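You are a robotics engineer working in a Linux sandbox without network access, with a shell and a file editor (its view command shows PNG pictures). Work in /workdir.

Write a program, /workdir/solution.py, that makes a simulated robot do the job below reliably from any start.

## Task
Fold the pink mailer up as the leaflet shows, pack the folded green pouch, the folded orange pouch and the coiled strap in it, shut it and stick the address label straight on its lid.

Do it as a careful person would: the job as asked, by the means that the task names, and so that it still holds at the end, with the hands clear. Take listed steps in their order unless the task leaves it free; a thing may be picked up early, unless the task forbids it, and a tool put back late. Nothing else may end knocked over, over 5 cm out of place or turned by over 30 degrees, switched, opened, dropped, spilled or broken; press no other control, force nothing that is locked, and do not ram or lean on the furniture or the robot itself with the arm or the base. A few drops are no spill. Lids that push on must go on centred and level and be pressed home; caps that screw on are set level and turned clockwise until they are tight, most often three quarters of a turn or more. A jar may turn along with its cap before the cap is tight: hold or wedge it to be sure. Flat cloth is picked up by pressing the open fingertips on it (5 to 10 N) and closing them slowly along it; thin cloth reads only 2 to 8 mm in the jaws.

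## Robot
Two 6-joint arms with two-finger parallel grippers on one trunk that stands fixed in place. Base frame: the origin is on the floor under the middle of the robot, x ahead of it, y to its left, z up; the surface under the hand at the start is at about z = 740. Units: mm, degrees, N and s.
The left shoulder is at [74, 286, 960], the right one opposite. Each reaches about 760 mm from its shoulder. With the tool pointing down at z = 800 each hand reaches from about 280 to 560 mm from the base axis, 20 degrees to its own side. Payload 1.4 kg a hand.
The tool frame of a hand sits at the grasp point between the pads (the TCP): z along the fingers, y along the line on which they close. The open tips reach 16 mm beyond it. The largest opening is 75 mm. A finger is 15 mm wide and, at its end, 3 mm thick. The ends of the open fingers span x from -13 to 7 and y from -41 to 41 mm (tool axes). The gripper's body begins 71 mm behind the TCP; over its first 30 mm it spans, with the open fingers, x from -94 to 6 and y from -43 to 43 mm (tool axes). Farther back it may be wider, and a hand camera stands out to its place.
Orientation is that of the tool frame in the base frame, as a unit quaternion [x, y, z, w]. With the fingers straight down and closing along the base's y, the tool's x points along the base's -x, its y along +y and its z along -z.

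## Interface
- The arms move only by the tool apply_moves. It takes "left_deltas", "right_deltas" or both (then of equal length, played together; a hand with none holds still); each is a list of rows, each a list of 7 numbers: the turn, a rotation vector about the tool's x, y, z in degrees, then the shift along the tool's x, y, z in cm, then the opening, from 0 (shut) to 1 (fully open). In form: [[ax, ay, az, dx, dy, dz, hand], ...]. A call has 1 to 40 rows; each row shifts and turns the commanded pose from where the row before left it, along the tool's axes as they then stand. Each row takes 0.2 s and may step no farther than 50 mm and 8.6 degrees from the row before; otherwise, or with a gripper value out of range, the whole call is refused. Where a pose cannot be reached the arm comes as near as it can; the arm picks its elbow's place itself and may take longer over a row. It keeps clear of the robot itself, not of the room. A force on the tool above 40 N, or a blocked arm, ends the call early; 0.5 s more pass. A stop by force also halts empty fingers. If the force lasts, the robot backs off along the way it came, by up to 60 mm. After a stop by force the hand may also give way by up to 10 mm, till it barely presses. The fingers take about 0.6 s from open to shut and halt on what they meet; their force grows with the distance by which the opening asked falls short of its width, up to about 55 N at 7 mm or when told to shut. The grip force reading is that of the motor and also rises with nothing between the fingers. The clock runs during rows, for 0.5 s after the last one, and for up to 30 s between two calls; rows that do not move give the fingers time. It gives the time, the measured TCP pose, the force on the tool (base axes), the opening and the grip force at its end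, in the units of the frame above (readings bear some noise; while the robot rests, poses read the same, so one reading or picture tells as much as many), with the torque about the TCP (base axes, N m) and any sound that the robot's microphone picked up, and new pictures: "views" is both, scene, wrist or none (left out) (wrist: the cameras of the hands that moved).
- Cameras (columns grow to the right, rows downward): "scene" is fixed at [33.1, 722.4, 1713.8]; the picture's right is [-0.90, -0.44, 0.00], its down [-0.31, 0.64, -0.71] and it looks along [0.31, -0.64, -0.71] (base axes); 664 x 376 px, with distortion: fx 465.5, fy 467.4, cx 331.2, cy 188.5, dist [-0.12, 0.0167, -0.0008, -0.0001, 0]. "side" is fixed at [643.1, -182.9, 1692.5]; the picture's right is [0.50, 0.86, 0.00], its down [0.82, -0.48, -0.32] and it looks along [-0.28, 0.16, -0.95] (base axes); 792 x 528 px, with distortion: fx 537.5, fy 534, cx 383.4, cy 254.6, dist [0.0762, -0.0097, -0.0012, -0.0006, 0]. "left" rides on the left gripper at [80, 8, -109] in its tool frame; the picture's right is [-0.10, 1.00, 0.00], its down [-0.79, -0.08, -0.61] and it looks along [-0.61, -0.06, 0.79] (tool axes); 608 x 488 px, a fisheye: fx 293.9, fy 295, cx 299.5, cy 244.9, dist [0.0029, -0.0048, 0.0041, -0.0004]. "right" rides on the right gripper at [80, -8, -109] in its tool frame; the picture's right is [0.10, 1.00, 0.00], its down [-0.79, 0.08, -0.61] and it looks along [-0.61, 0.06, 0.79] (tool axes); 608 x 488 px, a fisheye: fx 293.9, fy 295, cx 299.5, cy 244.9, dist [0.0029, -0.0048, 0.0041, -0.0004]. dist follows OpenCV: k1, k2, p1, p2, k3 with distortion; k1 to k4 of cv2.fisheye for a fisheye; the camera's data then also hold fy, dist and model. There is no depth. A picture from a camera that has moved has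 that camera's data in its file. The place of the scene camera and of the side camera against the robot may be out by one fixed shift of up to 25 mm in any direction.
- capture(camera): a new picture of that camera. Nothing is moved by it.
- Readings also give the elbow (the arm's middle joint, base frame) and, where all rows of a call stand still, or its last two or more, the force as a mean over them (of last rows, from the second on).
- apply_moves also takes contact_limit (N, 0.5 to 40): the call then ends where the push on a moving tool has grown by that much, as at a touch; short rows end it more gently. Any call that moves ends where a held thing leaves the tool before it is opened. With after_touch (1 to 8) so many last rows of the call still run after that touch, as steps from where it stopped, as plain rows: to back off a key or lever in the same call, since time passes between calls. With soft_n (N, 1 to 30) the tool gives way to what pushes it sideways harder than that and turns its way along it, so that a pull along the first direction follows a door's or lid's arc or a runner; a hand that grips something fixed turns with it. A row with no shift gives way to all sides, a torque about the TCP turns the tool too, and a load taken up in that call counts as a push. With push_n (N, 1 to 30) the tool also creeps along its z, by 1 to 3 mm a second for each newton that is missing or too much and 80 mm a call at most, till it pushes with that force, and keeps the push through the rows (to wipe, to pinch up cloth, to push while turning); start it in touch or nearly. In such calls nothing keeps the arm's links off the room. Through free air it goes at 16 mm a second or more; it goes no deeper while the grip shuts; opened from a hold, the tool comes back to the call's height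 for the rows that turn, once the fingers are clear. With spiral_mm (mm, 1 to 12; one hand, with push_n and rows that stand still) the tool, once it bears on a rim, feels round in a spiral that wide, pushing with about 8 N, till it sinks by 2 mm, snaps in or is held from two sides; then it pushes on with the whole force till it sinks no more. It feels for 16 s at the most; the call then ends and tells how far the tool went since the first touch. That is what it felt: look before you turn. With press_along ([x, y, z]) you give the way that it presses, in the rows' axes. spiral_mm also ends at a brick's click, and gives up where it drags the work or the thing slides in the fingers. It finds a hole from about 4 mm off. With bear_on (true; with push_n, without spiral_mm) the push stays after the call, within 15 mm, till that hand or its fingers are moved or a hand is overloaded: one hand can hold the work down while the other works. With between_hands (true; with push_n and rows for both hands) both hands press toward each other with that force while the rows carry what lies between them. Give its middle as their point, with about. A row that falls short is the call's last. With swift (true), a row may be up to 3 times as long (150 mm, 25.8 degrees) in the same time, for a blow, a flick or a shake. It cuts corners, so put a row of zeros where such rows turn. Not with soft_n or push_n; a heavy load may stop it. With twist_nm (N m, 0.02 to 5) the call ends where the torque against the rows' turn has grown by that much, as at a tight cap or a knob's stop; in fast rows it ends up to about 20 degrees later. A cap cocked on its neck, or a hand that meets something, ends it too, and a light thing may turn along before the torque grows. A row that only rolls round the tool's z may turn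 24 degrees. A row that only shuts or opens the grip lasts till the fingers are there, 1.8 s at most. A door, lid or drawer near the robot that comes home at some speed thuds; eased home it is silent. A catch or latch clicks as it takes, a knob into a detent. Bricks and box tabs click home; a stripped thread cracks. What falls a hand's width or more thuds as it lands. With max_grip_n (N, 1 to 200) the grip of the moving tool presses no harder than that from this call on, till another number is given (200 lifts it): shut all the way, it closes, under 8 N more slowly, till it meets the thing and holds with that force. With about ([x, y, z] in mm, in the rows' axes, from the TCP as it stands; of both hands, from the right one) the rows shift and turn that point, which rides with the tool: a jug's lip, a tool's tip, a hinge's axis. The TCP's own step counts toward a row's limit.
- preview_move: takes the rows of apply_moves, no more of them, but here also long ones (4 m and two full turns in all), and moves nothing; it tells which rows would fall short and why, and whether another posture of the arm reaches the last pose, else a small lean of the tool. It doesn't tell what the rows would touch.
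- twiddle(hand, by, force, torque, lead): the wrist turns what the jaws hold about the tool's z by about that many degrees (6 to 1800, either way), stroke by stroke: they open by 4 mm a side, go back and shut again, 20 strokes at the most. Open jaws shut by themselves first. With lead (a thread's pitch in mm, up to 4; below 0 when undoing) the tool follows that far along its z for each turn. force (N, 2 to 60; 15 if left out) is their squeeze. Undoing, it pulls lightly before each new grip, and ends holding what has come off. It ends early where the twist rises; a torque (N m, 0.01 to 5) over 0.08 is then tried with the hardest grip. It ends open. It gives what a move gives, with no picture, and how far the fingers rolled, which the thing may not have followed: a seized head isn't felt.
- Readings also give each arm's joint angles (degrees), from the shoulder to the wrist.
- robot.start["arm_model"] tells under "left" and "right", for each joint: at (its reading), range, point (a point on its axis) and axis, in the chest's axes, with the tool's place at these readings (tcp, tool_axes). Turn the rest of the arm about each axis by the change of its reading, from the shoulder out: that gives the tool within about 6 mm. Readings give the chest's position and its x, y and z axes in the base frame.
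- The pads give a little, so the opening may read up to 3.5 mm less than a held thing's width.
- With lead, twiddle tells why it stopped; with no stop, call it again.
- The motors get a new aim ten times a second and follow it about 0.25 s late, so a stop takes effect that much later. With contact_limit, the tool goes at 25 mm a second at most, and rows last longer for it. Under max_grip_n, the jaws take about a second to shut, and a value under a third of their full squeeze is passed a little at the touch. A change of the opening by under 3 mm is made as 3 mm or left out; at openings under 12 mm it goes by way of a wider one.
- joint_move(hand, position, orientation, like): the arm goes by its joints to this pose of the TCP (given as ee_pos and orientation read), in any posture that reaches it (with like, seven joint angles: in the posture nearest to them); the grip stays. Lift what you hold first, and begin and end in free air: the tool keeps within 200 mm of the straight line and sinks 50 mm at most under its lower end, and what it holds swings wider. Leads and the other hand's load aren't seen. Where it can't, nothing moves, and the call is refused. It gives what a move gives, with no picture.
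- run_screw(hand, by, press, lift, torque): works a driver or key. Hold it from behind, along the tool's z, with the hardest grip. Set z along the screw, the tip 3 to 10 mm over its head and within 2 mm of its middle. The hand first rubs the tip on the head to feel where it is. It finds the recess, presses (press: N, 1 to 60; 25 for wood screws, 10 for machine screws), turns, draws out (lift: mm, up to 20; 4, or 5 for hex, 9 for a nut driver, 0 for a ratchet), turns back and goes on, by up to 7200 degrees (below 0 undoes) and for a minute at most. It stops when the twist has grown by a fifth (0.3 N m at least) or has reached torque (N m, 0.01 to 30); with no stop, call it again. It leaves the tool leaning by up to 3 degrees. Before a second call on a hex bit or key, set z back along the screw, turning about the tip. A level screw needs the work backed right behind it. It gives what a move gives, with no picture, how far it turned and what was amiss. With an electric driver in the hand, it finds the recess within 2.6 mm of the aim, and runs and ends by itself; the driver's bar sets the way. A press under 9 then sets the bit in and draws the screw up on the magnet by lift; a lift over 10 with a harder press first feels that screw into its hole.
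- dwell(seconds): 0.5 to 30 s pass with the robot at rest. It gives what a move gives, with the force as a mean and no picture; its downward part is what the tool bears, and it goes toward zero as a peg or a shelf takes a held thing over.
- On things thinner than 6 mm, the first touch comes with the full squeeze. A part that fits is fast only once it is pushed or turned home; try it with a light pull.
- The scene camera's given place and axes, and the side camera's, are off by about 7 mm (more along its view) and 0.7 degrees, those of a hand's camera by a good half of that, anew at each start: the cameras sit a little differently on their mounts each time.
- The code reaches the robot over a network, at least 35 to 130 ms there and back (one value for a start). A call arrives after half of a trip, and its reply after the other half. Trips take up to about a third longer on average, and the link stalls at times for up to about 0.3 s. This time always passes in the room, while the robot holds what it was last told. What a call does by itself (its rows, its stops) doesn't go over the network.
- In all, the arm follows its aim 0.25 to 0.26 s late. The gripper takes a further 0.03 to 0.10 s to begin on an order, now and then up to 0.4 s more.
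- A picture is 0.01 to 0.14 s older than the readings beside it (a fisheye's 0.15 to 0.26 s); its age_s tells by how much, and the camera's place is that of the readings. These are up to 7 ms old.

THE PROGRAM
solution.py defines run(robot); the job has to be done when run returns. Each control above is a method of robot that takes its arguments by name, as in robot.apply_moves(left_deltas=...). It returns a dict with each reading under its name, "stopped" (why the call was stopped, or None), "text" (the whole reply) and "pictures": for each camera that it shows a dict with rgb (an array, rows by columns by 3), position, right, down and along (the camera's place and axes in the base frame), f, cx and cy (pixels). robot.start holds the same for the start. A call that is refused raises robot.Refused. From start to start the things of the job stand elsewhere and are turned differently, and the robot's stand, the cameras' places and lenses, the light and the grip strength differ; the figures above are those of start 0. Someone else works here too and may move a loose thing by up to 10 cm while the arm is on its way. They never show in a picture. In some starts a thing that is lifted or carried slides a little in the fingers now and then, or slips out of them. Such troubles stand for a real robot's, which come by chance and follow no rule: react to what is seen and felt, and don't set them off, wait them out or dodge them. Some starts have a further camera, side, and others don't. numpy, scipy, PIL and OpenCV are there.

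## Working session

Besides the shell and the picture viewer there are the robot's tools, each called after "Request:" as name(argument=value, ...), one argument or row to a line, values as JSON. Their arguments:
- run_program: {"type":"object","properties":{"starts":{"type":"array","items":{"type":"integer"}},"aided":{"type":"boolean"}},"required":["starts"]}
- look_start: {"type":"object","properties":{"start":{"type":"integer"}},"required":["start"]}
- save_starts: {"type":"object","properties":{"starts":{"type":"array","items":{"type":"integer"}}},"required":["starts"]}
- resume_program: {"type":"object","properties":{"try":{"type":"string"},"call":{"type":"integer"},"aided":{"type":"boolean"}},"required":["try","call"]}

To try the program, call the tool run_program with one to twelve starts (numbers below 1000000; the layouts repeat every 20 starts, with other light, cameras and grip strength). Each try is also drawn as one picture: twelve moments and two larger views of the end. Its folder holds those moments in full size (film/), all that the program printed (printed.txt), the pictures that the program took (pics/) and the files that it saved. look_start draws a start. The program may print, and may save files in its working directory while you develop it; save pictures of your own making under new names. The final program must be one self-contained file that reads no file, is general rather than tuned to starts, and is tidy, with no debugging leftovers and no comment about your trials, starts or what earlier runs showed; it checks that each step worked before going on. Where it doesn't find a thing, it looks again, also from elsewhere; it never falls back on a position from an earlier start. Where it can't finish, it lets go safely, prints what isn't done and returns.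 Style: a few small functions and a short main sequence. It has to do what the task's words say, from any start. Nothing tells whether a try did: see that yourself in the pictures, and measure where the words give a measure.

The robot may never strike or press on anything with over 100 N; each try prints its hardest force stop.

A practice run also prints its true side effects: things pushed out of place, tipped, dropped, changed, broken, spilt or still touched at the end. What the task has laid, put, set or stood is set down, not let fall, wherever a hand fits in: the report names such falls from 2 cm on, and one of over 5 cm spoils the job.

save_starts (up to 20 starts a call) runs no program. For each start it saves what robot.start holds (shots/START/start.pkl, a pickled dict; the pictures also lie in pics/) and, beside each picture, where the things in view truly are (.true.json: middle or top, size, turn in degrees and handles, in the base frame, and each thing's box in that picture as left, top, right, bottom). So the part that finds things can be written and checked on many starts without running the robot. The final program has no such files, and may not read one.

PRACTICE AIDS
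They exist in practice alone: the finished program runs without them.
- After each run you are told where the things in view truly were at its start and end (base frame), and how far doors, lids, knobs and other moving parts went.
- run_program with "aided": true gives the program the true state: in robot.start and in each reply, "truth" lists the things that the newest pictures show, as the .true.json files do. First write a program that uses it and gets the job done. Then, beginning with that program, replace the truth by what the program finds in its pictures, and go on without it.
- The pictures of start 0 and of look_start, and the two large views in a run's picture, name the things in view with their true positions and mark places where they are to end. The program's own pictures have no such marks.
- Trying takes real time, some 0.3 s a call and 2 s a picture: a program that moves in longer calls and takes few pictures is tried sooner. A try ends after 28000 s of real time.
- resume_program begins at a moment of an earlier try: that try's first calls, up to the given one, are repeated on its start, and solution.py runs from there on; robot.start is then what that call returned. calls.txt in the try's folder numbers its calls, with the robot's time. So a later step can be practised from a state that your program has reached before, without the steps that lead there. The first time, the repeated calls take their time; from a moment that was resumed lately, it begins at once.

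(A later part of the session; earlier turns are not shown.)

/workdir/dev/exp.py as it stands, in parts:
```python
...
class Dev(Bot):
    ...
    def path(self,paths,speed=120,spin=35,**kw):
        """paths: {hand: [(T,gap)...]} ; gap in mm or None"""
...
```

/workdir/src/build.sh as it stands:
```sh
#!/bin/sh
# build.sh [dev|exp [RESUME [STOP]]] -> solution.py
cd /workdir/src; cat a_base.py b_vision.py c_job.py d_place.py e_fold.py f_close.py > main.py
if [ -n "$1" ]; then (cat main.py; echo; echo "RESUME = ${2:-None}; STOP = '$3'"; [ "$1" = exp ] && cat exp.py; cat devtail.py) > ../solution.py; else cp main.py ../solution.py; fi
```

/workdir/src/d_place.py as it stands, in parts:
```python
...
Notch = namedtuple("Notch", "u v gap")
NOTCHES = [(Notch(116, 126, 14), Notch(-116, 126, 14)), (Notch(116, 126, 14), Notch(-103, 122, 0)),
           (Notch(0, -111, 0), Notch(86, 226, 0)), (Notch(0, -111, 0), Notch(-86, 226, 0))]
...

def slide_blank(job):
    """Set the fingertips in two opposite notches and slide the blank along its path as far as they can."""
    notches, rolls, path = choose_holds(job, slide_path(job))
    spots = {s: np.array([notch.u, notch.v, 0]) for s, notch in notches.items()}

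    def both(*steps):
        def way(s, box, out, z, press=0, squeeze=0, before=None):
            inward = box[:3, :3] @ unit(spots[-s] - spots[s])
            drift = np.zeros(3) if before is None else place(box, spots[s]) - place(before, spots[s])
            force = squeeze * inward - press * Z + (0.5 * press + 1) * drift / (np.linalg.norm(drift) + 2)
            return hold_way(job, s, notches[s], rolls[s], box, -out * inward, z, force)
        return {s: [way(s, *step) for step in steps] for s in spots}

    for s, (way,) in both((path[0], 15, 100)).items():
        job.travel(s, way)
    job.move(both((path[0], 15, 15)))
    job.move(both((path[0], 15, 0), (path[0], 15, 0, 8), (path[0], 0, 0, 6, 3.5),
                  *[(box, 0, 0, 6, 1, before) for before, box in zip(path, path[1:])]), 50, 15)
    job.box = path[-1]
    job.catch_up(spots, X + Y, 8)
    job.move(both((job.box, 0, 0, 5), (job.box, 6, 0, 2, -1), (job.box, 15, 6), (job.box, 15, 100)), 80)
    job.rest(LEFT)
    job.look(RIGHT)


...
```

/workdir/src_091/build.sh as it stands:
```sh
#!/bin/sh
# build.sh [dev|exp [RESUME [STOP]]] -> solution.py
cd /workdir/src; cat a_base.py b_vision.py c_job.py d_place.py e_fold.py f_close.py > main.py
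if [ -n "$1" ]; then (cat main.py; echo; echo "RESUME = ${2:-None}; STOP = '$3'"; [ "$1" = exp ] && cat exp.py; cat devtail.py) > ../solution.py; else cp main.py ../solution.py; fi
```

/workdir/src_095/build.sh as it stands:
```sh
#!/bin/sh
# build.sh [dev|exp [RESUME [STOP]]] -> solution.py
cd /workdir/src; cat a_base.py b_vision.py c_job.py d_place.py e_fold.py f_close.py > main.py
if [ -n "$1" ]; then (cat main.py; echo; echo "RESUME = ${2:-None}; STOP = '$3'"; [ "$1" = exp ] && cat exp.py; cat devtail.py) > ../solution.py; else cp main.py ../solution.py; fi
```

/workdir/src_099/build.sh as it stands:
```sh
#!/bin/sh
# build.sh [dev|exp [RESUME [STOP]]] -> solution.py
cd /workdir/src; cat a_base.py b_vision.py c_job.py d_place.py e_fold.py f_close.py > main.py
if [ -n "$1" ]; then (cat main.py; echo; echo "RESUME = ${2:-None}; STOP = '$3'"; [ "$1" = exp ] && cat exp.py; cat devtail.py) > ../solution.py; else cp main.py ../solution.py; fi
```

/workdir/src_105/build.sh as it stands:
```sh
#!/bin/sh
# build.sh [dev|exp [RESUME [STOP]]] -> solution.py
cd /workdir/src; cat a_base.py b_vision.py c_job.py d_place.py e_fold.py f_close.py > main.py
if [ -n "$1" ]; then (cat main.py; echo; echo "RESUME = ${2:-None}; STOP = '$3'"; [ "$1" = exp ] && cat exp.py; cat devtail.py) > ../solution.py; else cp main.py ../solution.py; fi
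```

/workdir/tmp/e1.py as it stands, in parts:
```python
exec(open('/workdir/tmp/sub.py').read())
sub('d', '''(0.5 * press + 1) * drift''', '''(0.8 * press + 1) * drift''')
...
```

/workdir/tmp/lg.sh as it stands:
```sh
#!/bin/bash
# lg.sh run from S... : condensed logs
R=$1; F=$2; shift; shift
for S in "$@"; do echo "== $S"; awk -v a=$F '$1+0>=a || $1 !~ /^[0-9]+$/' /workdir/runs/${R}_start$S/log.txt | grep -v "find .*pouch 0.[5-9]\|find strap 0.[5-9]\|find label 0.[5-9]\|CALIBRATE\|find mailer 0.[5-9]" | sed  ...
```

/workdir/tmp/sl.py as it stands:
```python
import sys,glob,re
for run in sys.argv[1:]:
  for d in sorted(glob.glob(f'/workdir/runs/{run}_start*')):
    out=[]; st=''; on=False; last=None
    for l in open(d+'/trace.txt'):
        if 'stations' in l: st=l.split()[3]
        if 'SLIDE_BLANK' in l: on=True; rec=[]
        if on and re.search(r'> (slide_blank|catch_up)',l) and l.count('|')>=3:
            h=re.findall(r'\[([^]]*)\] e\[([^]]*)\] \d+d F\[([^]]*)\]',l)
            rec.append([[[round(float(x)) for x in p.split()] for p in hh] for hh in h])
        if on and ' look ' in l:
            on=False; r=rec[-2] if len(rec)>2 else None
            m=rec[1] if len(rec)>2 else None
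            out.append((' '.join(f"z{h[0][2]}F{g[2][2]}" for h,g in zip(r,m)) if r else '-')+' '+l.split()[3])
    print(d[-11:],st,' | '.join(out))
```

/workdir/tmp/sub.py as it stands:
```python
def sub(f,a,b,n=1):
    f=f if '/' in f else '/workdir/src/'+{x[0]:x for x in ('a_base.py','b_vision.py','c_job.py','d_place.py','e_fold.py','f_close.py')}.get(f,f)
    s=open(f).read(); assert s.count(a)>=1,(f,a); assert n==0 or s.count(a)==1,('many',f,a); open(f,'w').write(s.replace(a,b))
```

```bash
cd /workdir && for S in 83 80; do echo == $S; grep -E "SLIDE_BLANK|slide_blank|catch_up| look " runs/106_start$S/trace.txt | grep -v travel| cut -c1-190 | sed 's/g1[0-9].[0-9]//g; s/slide_blank/sb/' | awk '/SLIDE/{n++} n>0 && n<3' | head -18; done
```

```text
== 83
105   129 SLIDE_BLANK
108  138   > sb:1116 | r [128 125 20] e[-3 -1 5] 1d F[ 1 -1 2]  | l [-129 129  19] e[2 3 4] 1d F[-1 1 1]  | 
109  145   > sb:1117 | r [277 188  2] e[-2 5 2] 1d F[-2 -3 5]  | l [ 35 154 -1] e[-15  6 -1] 3d F[-7 -1 7]  | box=(338, 35, -98, 0)
110  146   > catch_up:777 | r [118 131  2] e[2 5 2] 1d F[-3 0 8]  | l [-126 133  -0] e[-10  7 -0] 3d F[-7 -0 6]  | box=(337, 32, -97, 0)
111  147   > catch_up:777 | r [124 129  2] e[8 3 2] 2d F[-1 0 8]  | l [-115 124  -1] e[ 1 -2 -1] 1d F[-7 0 5]  | box=(331, 17, -96, 0)
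112  148   > catch_up:777 | r [123 128  2] e[7 2 2] 2d F[-2 3 7]  | l [-115 125  -1] e[ 1 -1 -1] 1d F[-7 -1 6]  | 
113  151   > sb:1121 | r [131 124 94] e[ 0 -2 -6] 0d F[ 0 -0 -1]  | l [-131 126  97] e[ 0 -0 -3] 1d F[-0 -0 -1]  | box=(331, 16, -96, 0)
117   157  look (322,13,-96) err(4,-9,-0)
117   157 SLIDE_BLANK
120  163   > sb:1116 | r [131 127 16] e[-0 1 1] 1d F[1 1 1]  | l [-130 127  15] e[1 1 0] 0d F[0 2 0]  | 
121  166   > sb:1117 | r [131 129 -1] e[ 17 -23 -1] 6d F[ 5 -10 10]  | l [-129 126  0] e[-12 -1  0] 2d F[-1 0 5]  | 
122  167   > catch_up:777 | r [130 102  0] e[ 14 -24  0] 6d F[ 1 -4 10]  | l [-127 126  0] e[-11 -0  0] 2d F[-3 -1 5]  | 
123  168   > catch_up:777 | r [130 102 -0] e[ 14 -24 -0] 6d F[ 3 -8 9]  | l [-127 126  0] e[-11 -0  0] 2d F[-4 0 7]  | 
124  169   > catch_up:777 | r [123 115  0] e[ 7 -11  0] 3d F[ 4 -11 10]  | l [-126 126  0] e[-10 -0  0] 2d F[-6 -1 4]  | box=(334, 17, -94, 0)
125  170   > catch_up:777 | r [ 87 187 21] e[-29 61 21] 15d F[-1 -1 1]  | l [-94 133  2] e[22 7 2] 5d F[-2 -2 3]  | box=(343, 2, -94, 0)
126  173   > sb:1121 | r [129 126 93] e[-2 -0 -7] 1d F[ 1 -2 -2]  | l [-131 123  99] e[ 0 -3 -1] 1d F[-1 -1 -1]  | box=(337, 6, -97, 0)
130   178  look (327,3,-98) err(4,-9,-1)
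== 80
108   131 SLIDE_BLANK
111  139   > sb:1116 | r [129 127 16] e[-2 1 1] 0d F[-0 1 1]  | l [-132 128  17] e[-1 2 2] 1d F[-1 1 0]  | 
112  145   > sb:1117 | r [245 206  2] e[-1 5 2] 1d F[-1 -5 6]  | l [ 24 154  2] e[ 5 -1 2] 1d F[-6 -5 8]  | box=(334, -115, -96, 0)
113  148   > sb:1121 | r [129 126 95] e[-2 -0 -5] 0d F[-1 -1 -1]  | l [-130 124  95] e[ 1 -2 -5] 0d F[-1 -2 -1]  | box=(331, -117, -95, 0)
117   152  look (321,-119,-96) err(3,-10,-1)
117   152 SLIDE_BLANK
120  160   > sb:1116 | r [130 126 17] e[-1 0 2] 1d F[ 0 -2 1]  | l [-128 126  19] e[3 0 4] 1d F[1 0 1]  | 
121  163   > sb:1117 | r [128 131  0] e[ -4 -23  0] 5d F[ -1 -10  9]  | l [-123 123  0] e[-24 -8  0] 5d F[-8 0 11]  | 
122  164   > catch_up:777 | r [119 148  2] e[ 3 22 2] 5d F[ 0 -2 1]  | l [-90 122  4] e[26 -4 4] 4d F[-2 -2 2]  | box=(336, -118, -93, 0)
123  165   > catch_up:777 | r [119 152  2] e[ 3 26 2] 5d F[-1 3 3]  | l [-91 123  4] e[25 -3 4] 5d F[-1 -2 3]  | 
124  166   > catch_up:777 | r [118 150  1] e[ 2 24 1] 5d F[1 2 2]  | l [-92 123  4] e[24 -3 4] 4d F[ 1 -1 6]  | 
125  167   > catch_up:777 | r [119 144  0] e[ 3 18 0] 4d F[-1 3 3]  | l [-93 124  3] e[23 -2 3] 4d F[ 3 -2 5]  | box=(336, -117, -94, 0)
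126  170   > sb:1121 | r [132 124 96] e[ 1 -2 -4] 0d F[ 0 -3 -2]  | l [-130 123  94] e[ 1 -3 -6] 1d F[ 2 1 -1]  | box=(338, -107, -93, 0)
131   177  look (329,-110,-94) err(3,-9,-1)
```

```bash
cd /workdir && python - <<'E'
exec(open('/workdir/tmp/sub.py').read())
sub('d',"(box, 0, 0, 6, 1, before)","(box, 0, 0, 6, 3, before)")
sub('d',"(path[0], 0, 0, 6, 3.5)","(path[0], 0, 0, 6, 4)")
E
sh src/build.sh dev None fold_walls
```

```text
(no output)
```

Request:
resume_program(
  try="106_start83",
  call=105,
  aided=true,
)

```text
start 83: the program ran to its end; ended at 238 s after 79 calls; force stops 0; side effects: none; picture: runs/107_start83/film.png
truly, at the start (base frame, mm): pink mailer middle [331.0, 190.0, 741.0], turned -98.0 degrees; folded green pouch middle [597.0, -19.0, 749.0], turned 33.0 degrees; pink mailer inside top [335.0, 189.0, 743.0], turned -98.0 degrees; folded orange pouch middle [414.0, -257.0, 749.0], turned 73.0 degrees; coiled strap middle [288.0, -168.0, 749.0], turned -82.0 degrees; address label middle [636.0, 461.0, 815.0], turned -56.0 degrees; pink mailer left outer wall middle [350.0, 315.0, 741.0], turned to -0.0 degrees (shut 90.0, open 0.0); pink mailer left wall top middle [355.0, 348.0, 741.0], turned to 0.0 degrees (shut 90.0, open 0.0); pink mailer left front ear middle [264.0, 318.0, 741.0], turned to -0.0 degrees (shut 90.0, open 0.0); pink mailer left back ear middle [433.0, 293.0, 741.0], turned to 0.0 degrees (shut 90.0, open 0.0); pink mailer left inner wall middle [360.0, 381.0, 741.0], turned to 0.0 degrees (shut 90.0, open 0.0); pink mailer front wall middle [245.0, 202.0, 741.0], turned to 0.0 degrees (shut 90.0, open 0.0); pink mailer back wall middle [417.0, 177.0, 741.0], turned to -0.0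 degrees (shut 90.0, open 0.0); pink mailer left lid wing middle [518.0, 270.0, 741.0], turned to 0.0 degrees (shut 90.0, open 0.0); pink mailer lid middle [502.0, 164.0, 741.0], turned to -0.0 degrees (shut 90.0, open 0.0); pink mailer right outer wall middle [312.0, 64.0, 741.0], turned to -0.0 degrees (shut 90.0, open 0.0)
truly, at the end (base frame, mm): pink mailer middle [348.0, -7.0, 742.0], turned -89.0 degrees; folded green pouch middle [518.0, -332.0, 749.0], turned 26.0 degrees; pink mailer inside top [352.0, -7.0, 743.0], turned -89.0 degrees; folded orange pouch middle [407.0, -320.0, 749.0], turned 28.0 degrees; coiled strap middle [292.0, -320.0, 749.0], turned -87.0 degrees; address label middle [636.0, 461.0, 815.0], turned -56.0 degrees; pink mailer left inner wall middle [344.0, 187.0, 742.0], turned to 0.0 degrees (shut 90.0, open 0.0); pink mailer right inner wall middle [351.0, -200.0, 742.0], turned to 0.0 degrees (shut 90.0, open 0.0); pink mailer right wall top middle [350.0, -167.0, 742.0], turned to 0.0 degrees (shut 90.0, open 0.0); pink mailer left wall top middle [345.0, 154.0, 742.0], turned to 0.0 degrees (shut 90.0, open 0.0); pink mailer right outer wall middle [350.0, -133.0, 742.0], turned to 0.0 degrees (shut 90.0, open 0.0); pink mailer left outer wall middle [345.0, 120.0, 742.0], turned to 0.0 degrees (shut 90.0, open 0.0); pink mailer right front ear middle [264.0, -126.0, 742.0], turned to 0.1 degrees (shut 90.0, open 0.0); pink mailer left front ear middle [260.0, 109.0, 742.0], turned to 0.0 degrees (shut 90.0, open 0.0); pink mailer left back ear middle [431.0, 112.0, 742.0], turned to 0.0 degrees (shut 90.0, open 0.0); pink mailer right back ear middle [435.0, -123.0, 742.0], turned to 0.1 degrees (shut 90.0, open 0.0)
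truly, parts that move: pink mailer left outer wall turns from 90 (shut) to 0 (open) degrees: -0 at the start, -0 to -0 on the way, 0 at the end; pink mailer left wall top turns from 90 (shut) to 0 (open) degrees: 0 at the start, 0 to 0 on the way, 0 at the end; pink mailer left front ear turns from 90 (shut) to 0 (open) degrees: -0 at the start, -0 to -0 on the way, 0 at the end; pink mailer left back ear turns from 90 (shut) to 0 (open) degrees: 0 at the start, 0 to 0 on the way, 0 at the end; pink mailer left inner wall turns from 90 (shut) to 0 (open) degrees: 0 at the start, 0 to 0 on the way, 0 at the end; pink mailer front wall turns from 90 (shut) to 0 (open) degrees: 0 at the start, 0 to 0 on the way, -0 at the end; pink mailer back wall turns from 90 (shut) to 0 (open) degrees: -0 at the start, -0 to -0 on the way, -0 at the end; pink mailer left lid wing turns from 90 (shut) to 0 (open) degrees: 0 at the start, -0.1 to 0 on the way, 0 at the end
Stopped: dev stop. Not done: fold walls, fold sides, pack, close mailer, label mailer, check lid.
```

```bash
cd /workdir && python tmp/sl.py 107; grep -E "SLIDE_BLANK|slide_blank|catch_up| look " runs/107_start83/trace.txt | grep -v travel| cut -c1-190 | sed 's/g1[0-9].[0-9]//g; s/slide_blank/sb/' | head -12; W=190 bash tmp/lg.sh 105 250 97 | head -60
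```

```text
107_start83 (335,0,-90) z2F6 z-1F5 (326,3,-96) | z5F9 z0F7 (338,-10,-90)
108   131 look (322,187,-99) err(4,-8,-1)
108   131 SLIDE_BLANK
111  140   > sb:1116 | r [130 127 18] e[-1 1 3] 0d F[-0 -1 -0]  | l [-135 130  15] e[-4 4 0] 1d F[ 0 -1 1]  | 
112  147   > sb:1117 | r [271 187  3] e[-8 4 3] 1d F[-3 2 6]  | l [ 49 155 -0] e[ 0 7 -0] 2d F[-6 -2 5]  | box=(339, 17, -96, 0)
113  148   > catch_up:777 | r [116 130  3] e[0 4 3] 1d F[-0 -1 6]  | l [-107 128  -1] e[ 9 2 -1] 1d F[-4 2 5]  | box=(336, 6, -95, 0)
114  149   > catch_up:777 | r [116 129  3] e[0 3 3] 1d F[-0 -1 7]  | l [-108 128  -1] e[ 8 2 -1] 1d F[-3 3 6]  | 
115  150   > catch_up:777 | r [116 129  2] e[0 3 2] 1d F[-1 2 8]  | l [-108 127  -1] e[ 8 1 -1] 1d F[-4 -0 5]  | 
116  150   > catch_up:777 | r [117 129  2] e[1 3 2] 1d F[-2 3 8]  | l [-109 127  -1] e[ 7 1 -1] 1d F[-2 1 6]  | 
117  153   > sb:1121 | r [131 125 96] e[ 0 -1 -4] 1d F[-0 -0 -1]  | l [-130 125  97] e[ 1 -1 -3] 1d F[-1 -2 -2]  | 
121   160  look (326,3,-96) err(4,-10,-1)
121   160 SLIDE_BLANK
124  165   > sb:1116 | r [130 128 16] e[-1 2 1] 0d F[-0 -0 0]  | l [-133 130  19] e[-2 4 4] 0d F[ 0 0 -0]  | 
== 97
258 403 look (408,4,-94) err(-17,3,2) front=87 Rfe=-25[-8] Lfe=-8
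258 403 FOLD_EARS 1 -> (406,3,-95) err(-17,1,1) front=83 Rfe=1[-8] Rbe=-20 Lfe=-5
280 446 look (409,3,-96) err(-17,4,0) front=78 back=78 Rfe=86 Rbe=86[81] Lfe=0[-8]
280 446 DRAG
283 450 TROUBLE the front wall is not between the fingers
292 458 look (408,4,-96) err(-17,3,0)
292 458 DRAG
295 462 TROUBLE the front wall is not between the fingers
304 469 look (406,4,-95) err(-17,1,1) front=76
304 469 FOLD_EARS -1 -> (408,3,-94) err(-16,3,2) Rfe=85
326 513 look (407,1,-94) err(-14,2,2) front=77 back=73 Rfe=86 Rbe=85[81] Lfe=86 Lbe=86
326 513 ROLL_SIDE -1
326 513 PROP_SIDE -1 -> (406,1,-94) err(-14,1,2) Lout=41 Ltop=2 Linn=8[11]
364 586 SEAT_SIDE -1
371 599 .. seat_side:1725 ['stopped in row 5 (left hand): the arm was blocked']
371 599 TROUBLE stopped in row 5 (left hand): the arm was blocked
371 599 TROUBLE stopped in row 5 (left hand): the arm was blocked
383 614 look (407,-3,-88) err(-15,3,2) front=89 back=84 Rbe=85 Lout=55[52] Ltop=45[34] Linn=62[70] Lwing=0[7]
383 614 ROLL_SIDE -1
390 629 SEAT_SIDE -1 -> (408,-0,-87) err(-18,3,3) back=89 Lout=52 Ltop=46[38]
405 655 ROLL_SIDE -1
412 669 SEAT_SIDE -1
413 672 .. seat_side:1717 ['stopped in row 11 (left hand): the held thing left the tool']
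432 701 look (409,-2,-88) err(-19,3,3) front=92 Ltop=46[35] Linn=62[71] Lfe=84[87]
432 701 ROLL_SIDE -1
439 716 SEAT_SIDE -1
440 718 .. seat_side:1717 ['stopped in row 11 (right hand): the force on the tool passed its limit at 40 N']
440 718 TROUBLE stopped in row 11 (right hand): the force on the tool passed its limit at 40 N
440 718 TROUBLE stopped in row 11 (right hand): the force on the tool passed its limit at 40 N
452 733 look (405,-26,-85) err(-17,4,2) front=83 Rinn=10 Rbe=50 Lout=74[52] Ltop=19[26]
456 735 END cpu 14 (405,-26,-85) err(-17,4,2)
```

```bash
cd /workdir && python - <<'E'
exec(open('/workdir/tmp/sub.py').read())
sub('d',"""NOTCHES = [(Notch(116, 126, 14), Notch(-116, 126, 14)), (Notch(116, 126, 14), Notch(-103, 122, 0)),""","""NOTCHES = [(Notch(103, 122, 0), Notch(-116, 125, 14)), (Notch(103, 122, 0), Notch(-103, 122, 0)),""")
sub('d',"(box, 0, 0, 6, 3, before)","(box, 0, 0, 6, 2.5, before)")
E
cat src/e_fold.py
```

```text
# ---------------------------------------------------------------- holding the card

def hold(job, s, u, v, force=20, inward=8, forward=28, camera=NEAR):
    """Press the card down on the table with the shut fingertips."""
    def at(z, push=0):
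        return job.way(s, (u, v, CARD + z), lean(inward, forward), camera, force=(0, 0, -push))
    job.travel(s, at(88))
    job.go(s, at(12))
    job.go(s, at(0), at(0, force), speed=30)


def release(job, s, height=88):
    job.go(s, unloaded(job.arms[s].goal), raised(job.arms[s].goal, height))


def grab(job, s):
    """Hold the tray down by its front wall."""
    def at(z, gap, push=0):
        return job.way(s, (56, -56.6, z), lean(40), OUT, gap, force=(0, 0, -push))
    job.travel(s, at(95, 30))
    job.go(s, at(42, 30))
    job.go(s, *[at(42, 0)] * 4, max_grip_n=200)
    if not 0.8 < job.gap(s) < 8:
        raise Trouble("the front wall is not between the fingers")
    job.go(s, at(42, 0, 12))


def ungrab(job, s):
    way = unloaded(job.arms[s].goal)
    job.go(s, way, way._replace(gap=36), withdrawn(way, 50)._replace(gap=36))


def drag(job, box):
    """Slide the mailer by its front wall."""
    grab(job, LEFT)
    way = unloaded(job.arms[LEFT].goal)
    job.go(LEFT, way, way._replace(pose=box @ inv(job.box) @ way.pose), speed=50, spin=15)
    job.box = box
    ungrab(job, LEFT)
    job.rest(LEFT)
    job.look(RIGHT)


def straighten(job):
    """Turn the mailer back square to the robot, so that both arms keep their reach."""
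    until(job, "straighten the mailer", lambda: abs(yaw_of(job.box) + 90) < 5.5, drag, job.stations[1])


def curl(job, s, point, toward, camera, tilt, force=23, span=71, forward=0):
    """Lift a flap's edge: one finger presses beside its crease, the other grips the edge and tilts up."""
    def at(z, angle, gap, push=0, draw=0):
        along = rot(toward, forward) @ (toward * polar(angle)[1] - Z * polar(angle)[0])
        return job.way(s, (*point, z), along, camera, gap, -push * Z - draw * toward, -toward,
                       share=np.interp(angle, (-3.5, 2.5), (0.25, 1)))

    job.travel(s, at(70, -3.5, 75), max_grip_n=200)
    for start, end in ((-3.5, -0.5), (-4.5, -1.5), (-3.5, 0.5)):
        job.go(s, at(14, start, 75), max_grip_n=200)
        job.go(s, at(CARD, start, 75), at(CARD, start, 75, force), speed=30)
        job.go(s, *[at(CARD, a, span - 2, force, 2)._replace(gap=span - 14) for a in np.linspace(start, end, 14)], max_grip_n=6)
        gap = job.gap(s)
        if gap > span - 11.5:
            job.go(s, *[at(CARD, a, gap, force)._replace(gap=span - 19) for a in (2.5, tilt)], spin=18, max_grip_n=8)
            if job.gap(s) > span - 16:
                return
        job.go(s, raised(job.arms[s].goal, 0), raised(job.arms[s].goal, 14))
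    raise Trouble("the fingers slid over the card's edge")


def uncurl(job, s):
    way = job.arms[s].goal._replace(gap=75)
    job.go(s, way._replace(load=way.load * 0.8), unloaded(way), raised(way, 60), max_grip_n=200)


def curl_side(job, s, tilt=33, forward=0):
    """Bend the end of a side up a little, so that a finger can get under it later."""
    near = np.clip(300 - job.box[0, 3], 0, 25)
    curl(job, s, (151, near - forward / 1.5), X, NEAR, tilt, forward=forward - near / 3)
    job.wait(1.4, s)
    uncurl(job, s)
    job.done.add(("curl", s))
    job.angles["inner", s] = 10
    job.look(s)


# ---------------------------------------------------------------- front and back walls

def wall_point(end, angle, radius, off=0):
    """(v, z) of a point this far from a wall's crease, and off its outer face."""
    v, z = WALL_FOOT + radius * polar(angle) + off * polar(angle - 90)
    return end * v, z


def wall_force(end, angle, force):
    return 0, end * force * polar(angle + 90)[0], force * polar(angle + 90)[1]


def felt_angle(job, s, end):
    """A wall's angle, from the fingertip that presses on it."""
    _, v, z = job.tip(s)
    return np.degrees(np.arctan2(z - WALL_FOOT[1], end * v - WALL_FOOT[0])) % 360 - 2 * end


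def press_over(job, s, end, at):
    """Press a wall far past upright, harder and harder, so that it springs back to upright."""
    name, angle = WALL[end], 138
    goal = 146 + 4 * sum((name, k) in job.done for k in range(3))
    for force in range(12, 30, 2):
        job.push(s, [at(angle + 2, force)] * 8, 20, 0)
        if job.lag(s) > 26:
            raise Trouble(f"the finger slid off the {name} wall")
        angle = min(felt_angle(job, s, end), 156)
        if angle >= goal:
            break
    job.push(s, [at(angle, 9)], 40, 0)
    job.wait(2, s)
    job.done.add((name, (goal - 146) // 4))
    job.angles.update({name: 88, **{(name + " ear", side): -25 for side in job.arms}})
    if angle > 143:
        job.spans[name] = (70, 98)


def walls_unsure(job, end):
    return {WALL[end]: (82, 95) if job.spans[WALL[end]][0] else (0, 98), **{(WALL[end] + " ear", s): (-50, 10) for s in (RIGHT, LEFT)}}


def back_way(job, angle, u, radius, leaning, bearing, force=0, off=0, steep=0):
    return job.way(RIGHT, (u, *wall_point(BACK, angle, radius, off)), slant(leaning, bearing),
                   force=wall_force(BACK, angle + steep, force))


def under_lid(job, angle):
    """The finger under the tuck, lifting the back wall and the lid as one."""
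    return back_way(job, angle, np.interp(angle, (5, 25), (55, 48)), 198 - max(0, angle - 60) / 3, 62, 30 - angle / 3.2,
                    min(angle / 15, 1.2), min(angle / 10, 5))


def beside_lid(job, angle):
    return [back_way(job, angle, u, radius, leaning, 30 - angle / 3.2, off=5) for u, radius, leaning in ((205, 150, 45), (150, 200, 62))]


def lift_back(job):
    """The left hand tips the back wall up by its ear; the right one gets under the tuck and lifts."""
    job.travel(RIGHT, back_way(job, 35, 190, 150, 45, 30))
    job.go(RIGHT, back_way(job, 8, 125, 195, 60, 30))
    curl(job, LEFT, (110, 48), Y, OUT, 5, span=66)
    job.go(RIGHT, back_way(job, 2, 100, 198, 62, 30), back_way(job, 3, 56, 198, 62, 30), speed=60)
    uncurl(job, LEFT)
    hold(job, LEFT, 50, max(-35, max(245, job.table.edge + 35) - job.box[0, 3]), inward=25, forward=0, camera=OUT)
    job.go(RIGHT, *[under_lid(job, a) for a in range(5, 81, 5)], speed=100)
    job.wait(1)
    job.go(RIGHT, *[unloaded(under_lid(job, a)) for a in range(75, 24, -10)], *beside_lid(job, 28)[::-1], speed=120)
    release(job, LEFT)
    job.rest(LEFT)
    job.look(RIGHT, {"back": (0, 80)})


def bend_back(job):
    """Fold the back wall far over, with the left hand on the side that lies flat."""
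    start, room = max(job.angles["back"] - 10, 10), job.box[0, 3] - 235
    near = np.clip(310 - place(job.box, (-152, -15, 0))[0], 0, 85)
    hold(job, LEFT, 152, near / 3 - 15, inward=30, forward=-near / 4)
    job.travel(RIGHT, beside_lid(job, start + 15)[0])
    job.go(RIGHT, beside_lid(job, start)[1], unloaded(under_lid(job, start)))
    job.go(RIGHT, *[under_lid(job, a) for a in np.arange(start + 5, 96, 5)], speed=100)

    def over(angle, radius, leaning, off, steep=0):
        radius = max(48, min(radius, room / -polar(angle)[0]))
        return back_way(job, angle, 10, radius, leaning, 0, 250 / radius, off, steep)

    job.push(RIGHT, [over(105, 175, 55, 5), over(120, 150, 48, 5), over(135, 130, 42, 5)], 100, 0.6)
    job.push(RIGHT, [over(134, 100, 38, 4, 25), over(134, 70, 34, 3, 30), over(134, 45, 30, 3, 30)], 60, 0.6)
    press_over(job, RIGHT, BACK, lambda angle, force: back_way(job, angle, 10, 48, 30, 0, force, 2, 12))
    job.go(RIGHT, *[back_way(job, *step) for step in (
        (140, 10, 48, 30, 0, 5, 3), (125, 30, 50, 42, 0, 2, 7), (105, 50, 50, 52, 0, 1, 8), (80, 70, 50, 52, 0, 0, 10),
        (70, 120, 50, 52, 0, 0, 22), (70, 190, 80, 45, 10, 0, 22))], speed=80)
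    release(job, LEFT)
    job.rest(LEFT)
    job.look(RIGHT, walls_unsure(job, BACK))


def shove(job, station):
    """Push the mailer forward by its back wall with both hands."""
    def both(*steps):
        forward = np.interp(job.box[0, 3], (260, 320), (20, 34))
        return {s: [job.way(s, (78, v, z), lean(24, forward), OUT, frame=box) for v, z, box in steps] for s in job.arms}
    job.move(both((15, 90, job.box), (30, 16, job.box)))
    job.move(both(*[(56, 16, blend(job.box, station, t)) for t in np.linspace(0, 1, 4)]), 50)
    job.box = station
    job.move(both((25, 20, station), (10, 90, station)))
    job.rest(LEFT)
    job.look(RIGHT, {"back": (50, 110)})


def front_way(job, s, angle, force=0, radius=48, off=2.5, steep=0, u=78, inward=34):
    """A finger on the front wall; it pushes a little toward the middle, so that the mailer does not turn."""
    point = (u, *wall_point(FRONT, angle, radius, off))
    forward = min(np.interp(angle, (45, 90, 140), (33, 36, 26)), (place(job.box, point * np.array([s, 1, 1]))[0] - 205) / 2.4)
    push = wall_force(FRONT, angle + steep, force) - force * np.interp(angle, (105, 130), (0.3, 0)) * X
    return job.way(s, point, lean(np.interp(angle, (45, 90), (18, inward)), forward), OUT, force=push)


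def under_front(job, angle, force=0, out=0, radius=None):
    """The left finger under the front wall's edge, with its tip on the wall once that is steep enough."""
    radius = radius or np.interp(angle, (20, 60), (53, 50))
    return front_way(job, LEFT, angle, force, radius + out, np.interp(angle, (20, 70), (12, 2.5)) + out / 3,
                     np.interp(angle, (20, 55, 70, 100), (37, 2, -5, 12)), np.interp(angle, (90, 120), (70, 78)), 32)


def lift_front(job):
    """The right hand tips the mailer back by its lid, so that the left one can get under the front wall and lift it."""
    def on_lid(tipped, radius=215):
        return job.way(RIGHT, (12, *wall_point(BACK, job.angles["back"] - tipped, radius, -3)), lean(25, 40), OUT)

    def prop(out, z, press=0):
        way = under_front(job, 20, out=out, radius=46)
        return raised(way, z + 1)._replace(load=wrench(way.pose, -press * Z))

    job.travel(LEFT, prop(30, 90))
    job.go(LEFT, prop(30, 12))
    job.travel(RIGHT, on_lid(-16))
    job.go(RIGHT, on_lid(-5))
    job.go(RIGHT, on_lid(8, 206), on_lid(19, 196), speed=45)
    job.go(LEFT, prop(28, 4), prop(0, 4), prop(0, 0, 5), speed=40)
    job.go(RIGHT, on_lid(-5, 205), on_lid(-24, 190), speed=60)
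    hold(job, RIGHT, 20, -2, 21, 26, 10, OUT)
    job.push(LEFT, [under_front(job, a, force) for a, force in ((20, 4.8), (32, 4.6), (44, 4.4), (56, 4.4))], 30, 0.7)
    job.push(LEFT, [under_front(job, a, 4.8) for a in (70, 82, 92)], 30, 0.7)
    job.push(LEFT, [under_front(job, 80, 2), under_front(job, 62), under_front(job, 45, out=16),
                    raised(under_front(job, 45, out=20), 65)], 60, 0.5)
    release(job, RIGHT)
    job.rest(RIGHT)
    job.look(LEFT, {"front": (0, 80)})


def bend_front(job):
    """Fold the front wall far over, with the right hand on the base."""
    def at(*arguments, **options):
        return front_way(job, LEFT, *arguments, **options)
    start = min(job.angles["front"], 70)
    hold(job, RIGHT, 18, 28, 21, 31, 19, OUT)
    job.travel(LEFT, at(75, 0, 105, 14))
    job.go(LEFT, at(start + 5, 0, 85, 18), at(start, 0, 54, 16))
    job.push(LEFT, [under_front(job, a, min((a - start - 4) / 11, 5), radius=53) for a in np.linspace(start + 10, 135, 9)], share=0.7)
    press_over(job, LEFT, FRONT, lambda angle, force: at(angle, force, off=1.5, steep=15))
    job.go(LEFT, at(140, 5), at(120, 2), at(100), at(80), at(70), at(70, 0, 100, 10), speed=60)
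    release(job, RIGHT)
    job.rest(RIGHT)
    job.look(LEFT, walls_unsure(job, FRONT))


def fold_walls(job):
    """Fold the back wall and the front wall up."""
    for s in job.arms:
        until(job, "curl a side", lambda: ("curl", s) in job.done, curl_side, s, tries=4)
    until(job, "lift the back wall", lambda: job.angles["back"] > 18, lift_back, tries=4)
    until(job, "fold the back wall", lambda: job.angles["back"] > 76, bend_back)
    until(job, "move the mailer up", lambda: job.box[0, 3] > job.stations[1][0, 3] - 16, shove, job.stations[1])
    until(job, "lift the front wall", lambda: job.angles["front"] > 33, lift_front, tries=4)
    until(job, "fold the front wall", lambda: job.angles["front"] > 78, bend_front)


# ---------------------------------------------------------------- ears and sides

def fold_ear(job, s, end):
    name = (WALL[end] + " ear", s)
    wall = polar(min(job.angles[WALL[end]], 90) - 2)
    up, inward = np.r_[0, end * wall[0], wall[1]], np.r_[0, -end * wall[1], wall[0]]

    def at(angle, off=5, force=0, height=18, radius=None):
        c, n = polar(angle)
        radial, onward = c * X + n * inward, c * inward - n * X
        radius = radius or np.interp(angle, (-40, 10, 60, 95), (52, 38, 38, 38) if end == BACK else (52, 48, 48, 38))
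        point = np.array([92.4, end * WALL_FOOT[0], WALL_FOOT[1]]) + height * up + radius * radial - off * onward
        if end == BACK:
            return job.way(s, point, slant(48, np.interp(angle, (-30, 0, 70, 150), (10, 15, 45, 80))), force=force * onward)
        return job.way(s, point - np.interp(angle, (110, 150), (5, 0)) * onward,
                       slant(np.interp(angle, (-25, 15), (38, 46)), np.interp(angle, (30, 55, 90), (30, 18, -2))), OUT, force=force * onward)

    start = np.clip(job.angles[name] - 4, -48, -15)
    high, low = (90, 70) if end == BACK else (50, 50)
    job.travel(s, at(start, 14, height=95, radius=high))
    job.go(s, at(start, 16, height=30, radius=low), at(start, 16))
    for angles in (np.linspace(start, 65, 10), np.linspace(75, 150, 9)):
        job.go(s, *[at(a, 5, min(1.6, (a - start) / 15)) for a in angles], speed=70)
        if job.lag(s) > 22:
            raise Trouble(f"the {name[0]} is stuck")
    job.wait(2, s)
    job.go(s, *[at(a) for a in (130, 105, 85, 65)], at(55, 15, height=80, radius=65), speed=90)
    job.angles[name] = 86
    job.done.add(name)


def ears_in(job, s):
    return all((wall + " ear", s) in job.done and job.angles[wall + " ear", s] > 45 for wall in WALL.values())


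def fold_ears(job, s):
    job.look(s, {(wall + " ear", s): (-50, 90) for wall in WALL.values()})
    hold(job, -s, 38, -16, inward=6, forward=20)
    for end in (BACK, FRONT):
        if job.angles[WALL[end] + " ear", s] < 45 or (WALL[end] + " ear", s) not in job.done:
            fold_ear(job, s, end)
    release(job, -s)
    job.rest(-s)
    job.look(s, {(wall + " ear", s): (-50, 90) for wall in WALL.values()})


def true_up_walls(job, s):
    """Push the back and the front wall to upright again; their creases keep them there."""
    def back(angle, off=9, u=121, radius=125, force=0):
        return job.way(s, (u, *wall_point(BACK, angle, radius, off)), slant(58, 9), force=wall_force(BACK, angle, force))

    def front(angle, force, radius, off):
        return front_way(job, s, angle, force, radius, off, u=70, inward=20)

    if job.angles["back"] < 88:
        start = job.angles["back"] - 5
        job.travel(s, back(100, 0, 195, 145))
        job.go(s, back(start, 12, 180), back(start, 12))
        if job.lag(s) > 15:
            raise Trouble("the finger did not get behind the lid")
        job.go(s, back(start + 6), back(94, force=0.5), speed=60)
        job.go(s, back(84), back(82, 12, 180), back(100, 0, 195, 145))
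    job.travel(s, front(62, 0, 135, 10))
    job.go(s, front(62, 0, 45, 10))
    job.go(s, front(92, 1, 45, 2), speed=40)
    job.go(s, front(78, 0, 45, 10), front(78, 0, 135, 10))
    job.angles.update(back=89, front=88)


def side_names(s):
    return [(name, s) for name in ("outer", "top", "inner")]


def side_point(outer, inner, radius, off):
    """(u, z) of a point on a side's inner wall, this far from its crease and off its lower face."""
    return (95.7, 1.4) + 61.1 * polar(outer) + 6.8 * polar((outer + inner) / 2) + radius * polar(inner) + off * polar(inner - 90)


def prop_side(job, s):
    """Lift a side by its curled end with the pad of one finger, so that it stays half way up."""
    def at(outer, inner, grip=0, force=0, out=0, up=0):
        u, z = side_point(outer, inner, 59, 1.4)
        push = force * polar(inner + 90) - grip * polar(inner)
        return job.way(s, (u + out, -5, z + up), lean(20, 30), NEAR, 45, (push[0], 0, push[1]), X,
                       np.interp(inner, (8, 25, 70), (6, 9, 17)))
    hold(job, -s, 16, -3, inward=13, forward=29)
    job.travel(s, at(0, 8, out=9, up=90))
    job.go(s, at(0, 8, out=9, up=15))
    job.go(s, at(0, 8, out=9), at(0, 8), at(0, 8, 3.5), speed=25)
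    job.go(s, *[at(a, b, np.interp(a, (6, 28), (3.5, 0)), min(1.2, a / 5))
                for a, b in ((2, 12), (6, 20), (12, 30), (20, 42), (30, 54), (42, 67))], speed=25)
    job.go(s, *[at(a, a + 26, 0, 1.6) for a in (55, 68, 82)], speed=50)
    job.go(s, at(60, 78), at(42, 58), at(42, 58, out=8, up=45), speed=80)
    release(job, -s)
    job.rest(-s)
    job.look(s, dict(zip(side_names(s), ((0, 60), (0, 10), (0, 30)))))
    if job.angles["outer", s] < 10 and job.angles["top", s] + job.angles["inner", s] < 12:
        curl_side(job, s, 25, 30)


def straddle(job, s, point, inward, forward, gap, force, pad):
    """Open fingers astride a side, with one fingertip at (u, z) and pushing with (u, z) newtons."""
    R = rot(Y, inward)
    return job.way(s, np.insert(point, 1, 28), R @ rot(X, forward) @ -Z, R @ NEAR, gap, np.insert(force, 1, 0), pad)


def rolling(job, s, angle, radius, inward, forward, force=2.5, steep=0):
    """One finger turns the inner wall in while the other backs the outer wall."""
    point = (95.7, 62.5) + 6.8 * polar(min(angle - 20, 175)) + radius * polar(angle) + 1.4 * polar(angle - 90)
    gap = min(75, (np.interp(angle, (140, 180), (104, 98.5)) - point[0]) / polar(inward)[0])
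    return straddle(job, s, point, inward, forward, gap, force * polar(angle + 90 + steep), -X)


def raise_side(job, s):
    """Push a propped side on till its outer wall stands, then bend its top over by a push close to the crease."""
    def at(outer, inner, force=0, off=3):
        u, z = side_point(outer, inner, 40, off)
        return job.way(s, (u, 28, z), slant(56, 15 + outer / 3.5), force=force * np.insert(polar(inner + 90), 1, 0))
    outer, _, inner = np.cumsum([job.angles[name] for name in side_names(s)])
    job.travel(s, raised(at(outer, inner, off=55), 85))
    job.go(s, at(outer, inner, off=30), at(outer, inner, off=12))
    job.go(s, *[at(a, b, force) for a, b, force in np.linspace((outer, inner, 1), (90, 112, 2), 6)], speed=60)
    for radius in (6, 10, 14, 19):
        job.push(s, [rolling(job, s, 112, 27, 52, 34, 1.6, 20), rolling(job, s, 112, radius, 50, 34, 1.4, 20)], 25, 1, 25)
        job.catch_up([s], Z, 2.5)
        job.push(s, [rolling(job, s, 120, radius, 49, 34, 7, -8), rolling(job, s, 135, radius, 48, 35, 11, -12)], 25, 1, 25)
        job.push(s, [rolling(job, s, 160, radius + 1, 45, 37, 11, -14)], 25, 1, 25)
        job.push(s, [rolling(job, s, 190, 12, 42, 39, 9, -5)], 25, 1, 25)
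        job.push(s, [rolling(job, s, 190, 24, 38, 41, 3)], 25, 1, 25)
        if job.behind(s)[0] < 15:
            job.push(s, [rolling(job, s, 190, 38, 33, 43)], 25, 1, 25)
            return
        job.push(s, [rolling(job, s, 135, radius, 48, 35, 2), rolling(job, s, 112, 30, 52, 34, 1.5, -30)], 25, 1, 25)
    raise Trouble("the side's top does not bend over")


def raise_again(job, s):
    """Stand up a side that has been rolled over and has sprung back, with the inner finger above it."""
    def at(outer, force=0, off=1.5):
        return straddle(job, s, (95.7, 1.4) + 46 * polar(outer) + off * polar(outer - 90), 55, 32, 62, force * polar(outer + 90), X)
    job.travel(s, raised(at(45, off=35), 90))
    job.go(s, at(45, off=35), at(42, off=8))
    job.push(s, [at(a, force) for a, force in ((50, 0), (65, 1), (80, 2), (90, 2.5))], 40, 1, 25)
    job.push(s, [rolling(job, s, 185, 38, 33, 43)], 40, 1, 25)


def seat_side(job, s):
    """Pinch the rolled side, which brings its tabs over their slots, and press them home with the palm."""
    def at(z, gap, push=0):
        way = job.way(s, (97.5 - max(gap, 9) / 2, 30, z), lean(0, 47), gap=gap)
        return way._replace(load=wrench(way.pose, -push * Z, np.array([6, 0, -71])))

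    clicks, holder = job.clicks, job.arms[-s].goal
    job.push(s, [rolling(job, s, *step) for step in ((205, 41, 24, 45), (220, 45, 12, 47), (236, 48, 3, 47))] + [at(18, 36, 1)], 30, 0, 20)
    job.done.add(("rolled", s))
    job.go(-s, holder._replace(load=wrench(holder.pose, -8 * Z)))
    if job.tip(s)[2] < 34:
        job.go(s, *[at(18, gap) for gap in (32, 28, 24, 20, 16, 0, 0, 0)], speed=20)
    if 5 < job.gap(s) < 11.5:
        job.go(s, at(16, 0, 3), at(13, 0, 14), speed=15)
        for push in (15, 20, 25, 28):
            job.go(s, *[at(13, 0, push)] * 4, max_grip_n=9)
            if job.clicks > clicks + 1:
                break
        push = min(push - 5, 18)
        job.go(s, at(13, 0, push), *[at(13, 14, push)] * 3, at(18, 30), max_grip_n=9)
    job.go(s, *[at(18, 30)] * 2, raised(at(18, 30), 75), max_grip_n=200)


def roll_side(job, s):
    """Fold a side up, roll it over the ears and click its tabs into their slots."""
    chain, again = side_names(s), ("rolled", s) in job.done
    until(job, "lift a side", lambda: again or job.angles["outer", s] > 28, prop_side, s, tries=4)
    hold(job, -s, 44, -16, inward=7, forward=20)
    if again:
        raise_again(job, s)
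    else:
        true_up_walls(job, s)
        raise_side(job, s)
    job.angles.update(zip(chain, (50, 48, 64)))
    clicks = job.clicks
    try:
        seat_side(job, s)
    finally:
        if job.clicks > clicks:
            locked = chain + [(wall + " ear", s) for wall in WALL.values()]
            job.angles.update(dict.fromkeys(locked, 90), back=88, front=88)
            job.fixed.update(locked)
    release(job, -s)
    job.rest(-s)
    job.look(s, {} if chain[0] in job.fixed else {chain[0]: (40, 90)})


def fold_sides(job):
    """Turn the four ears in, then fold both sides up and roll them over."""
    for s in (RIGHT, LEFT):
        straighten(job)
        until(job, "fold the ears in", lambda: ears_in(job, s), fold_ears, s)
    for s in (LEFT, RIGHT):
        straighten(job)
        until(job, "roll a side over", lambda: ("inner", s) in job.fixed, roll_side, s, tries=4)
    job.fixed.update(WALL.values())
    job.angles.update(back=90, front=90)
    job.done.add("tray")
```

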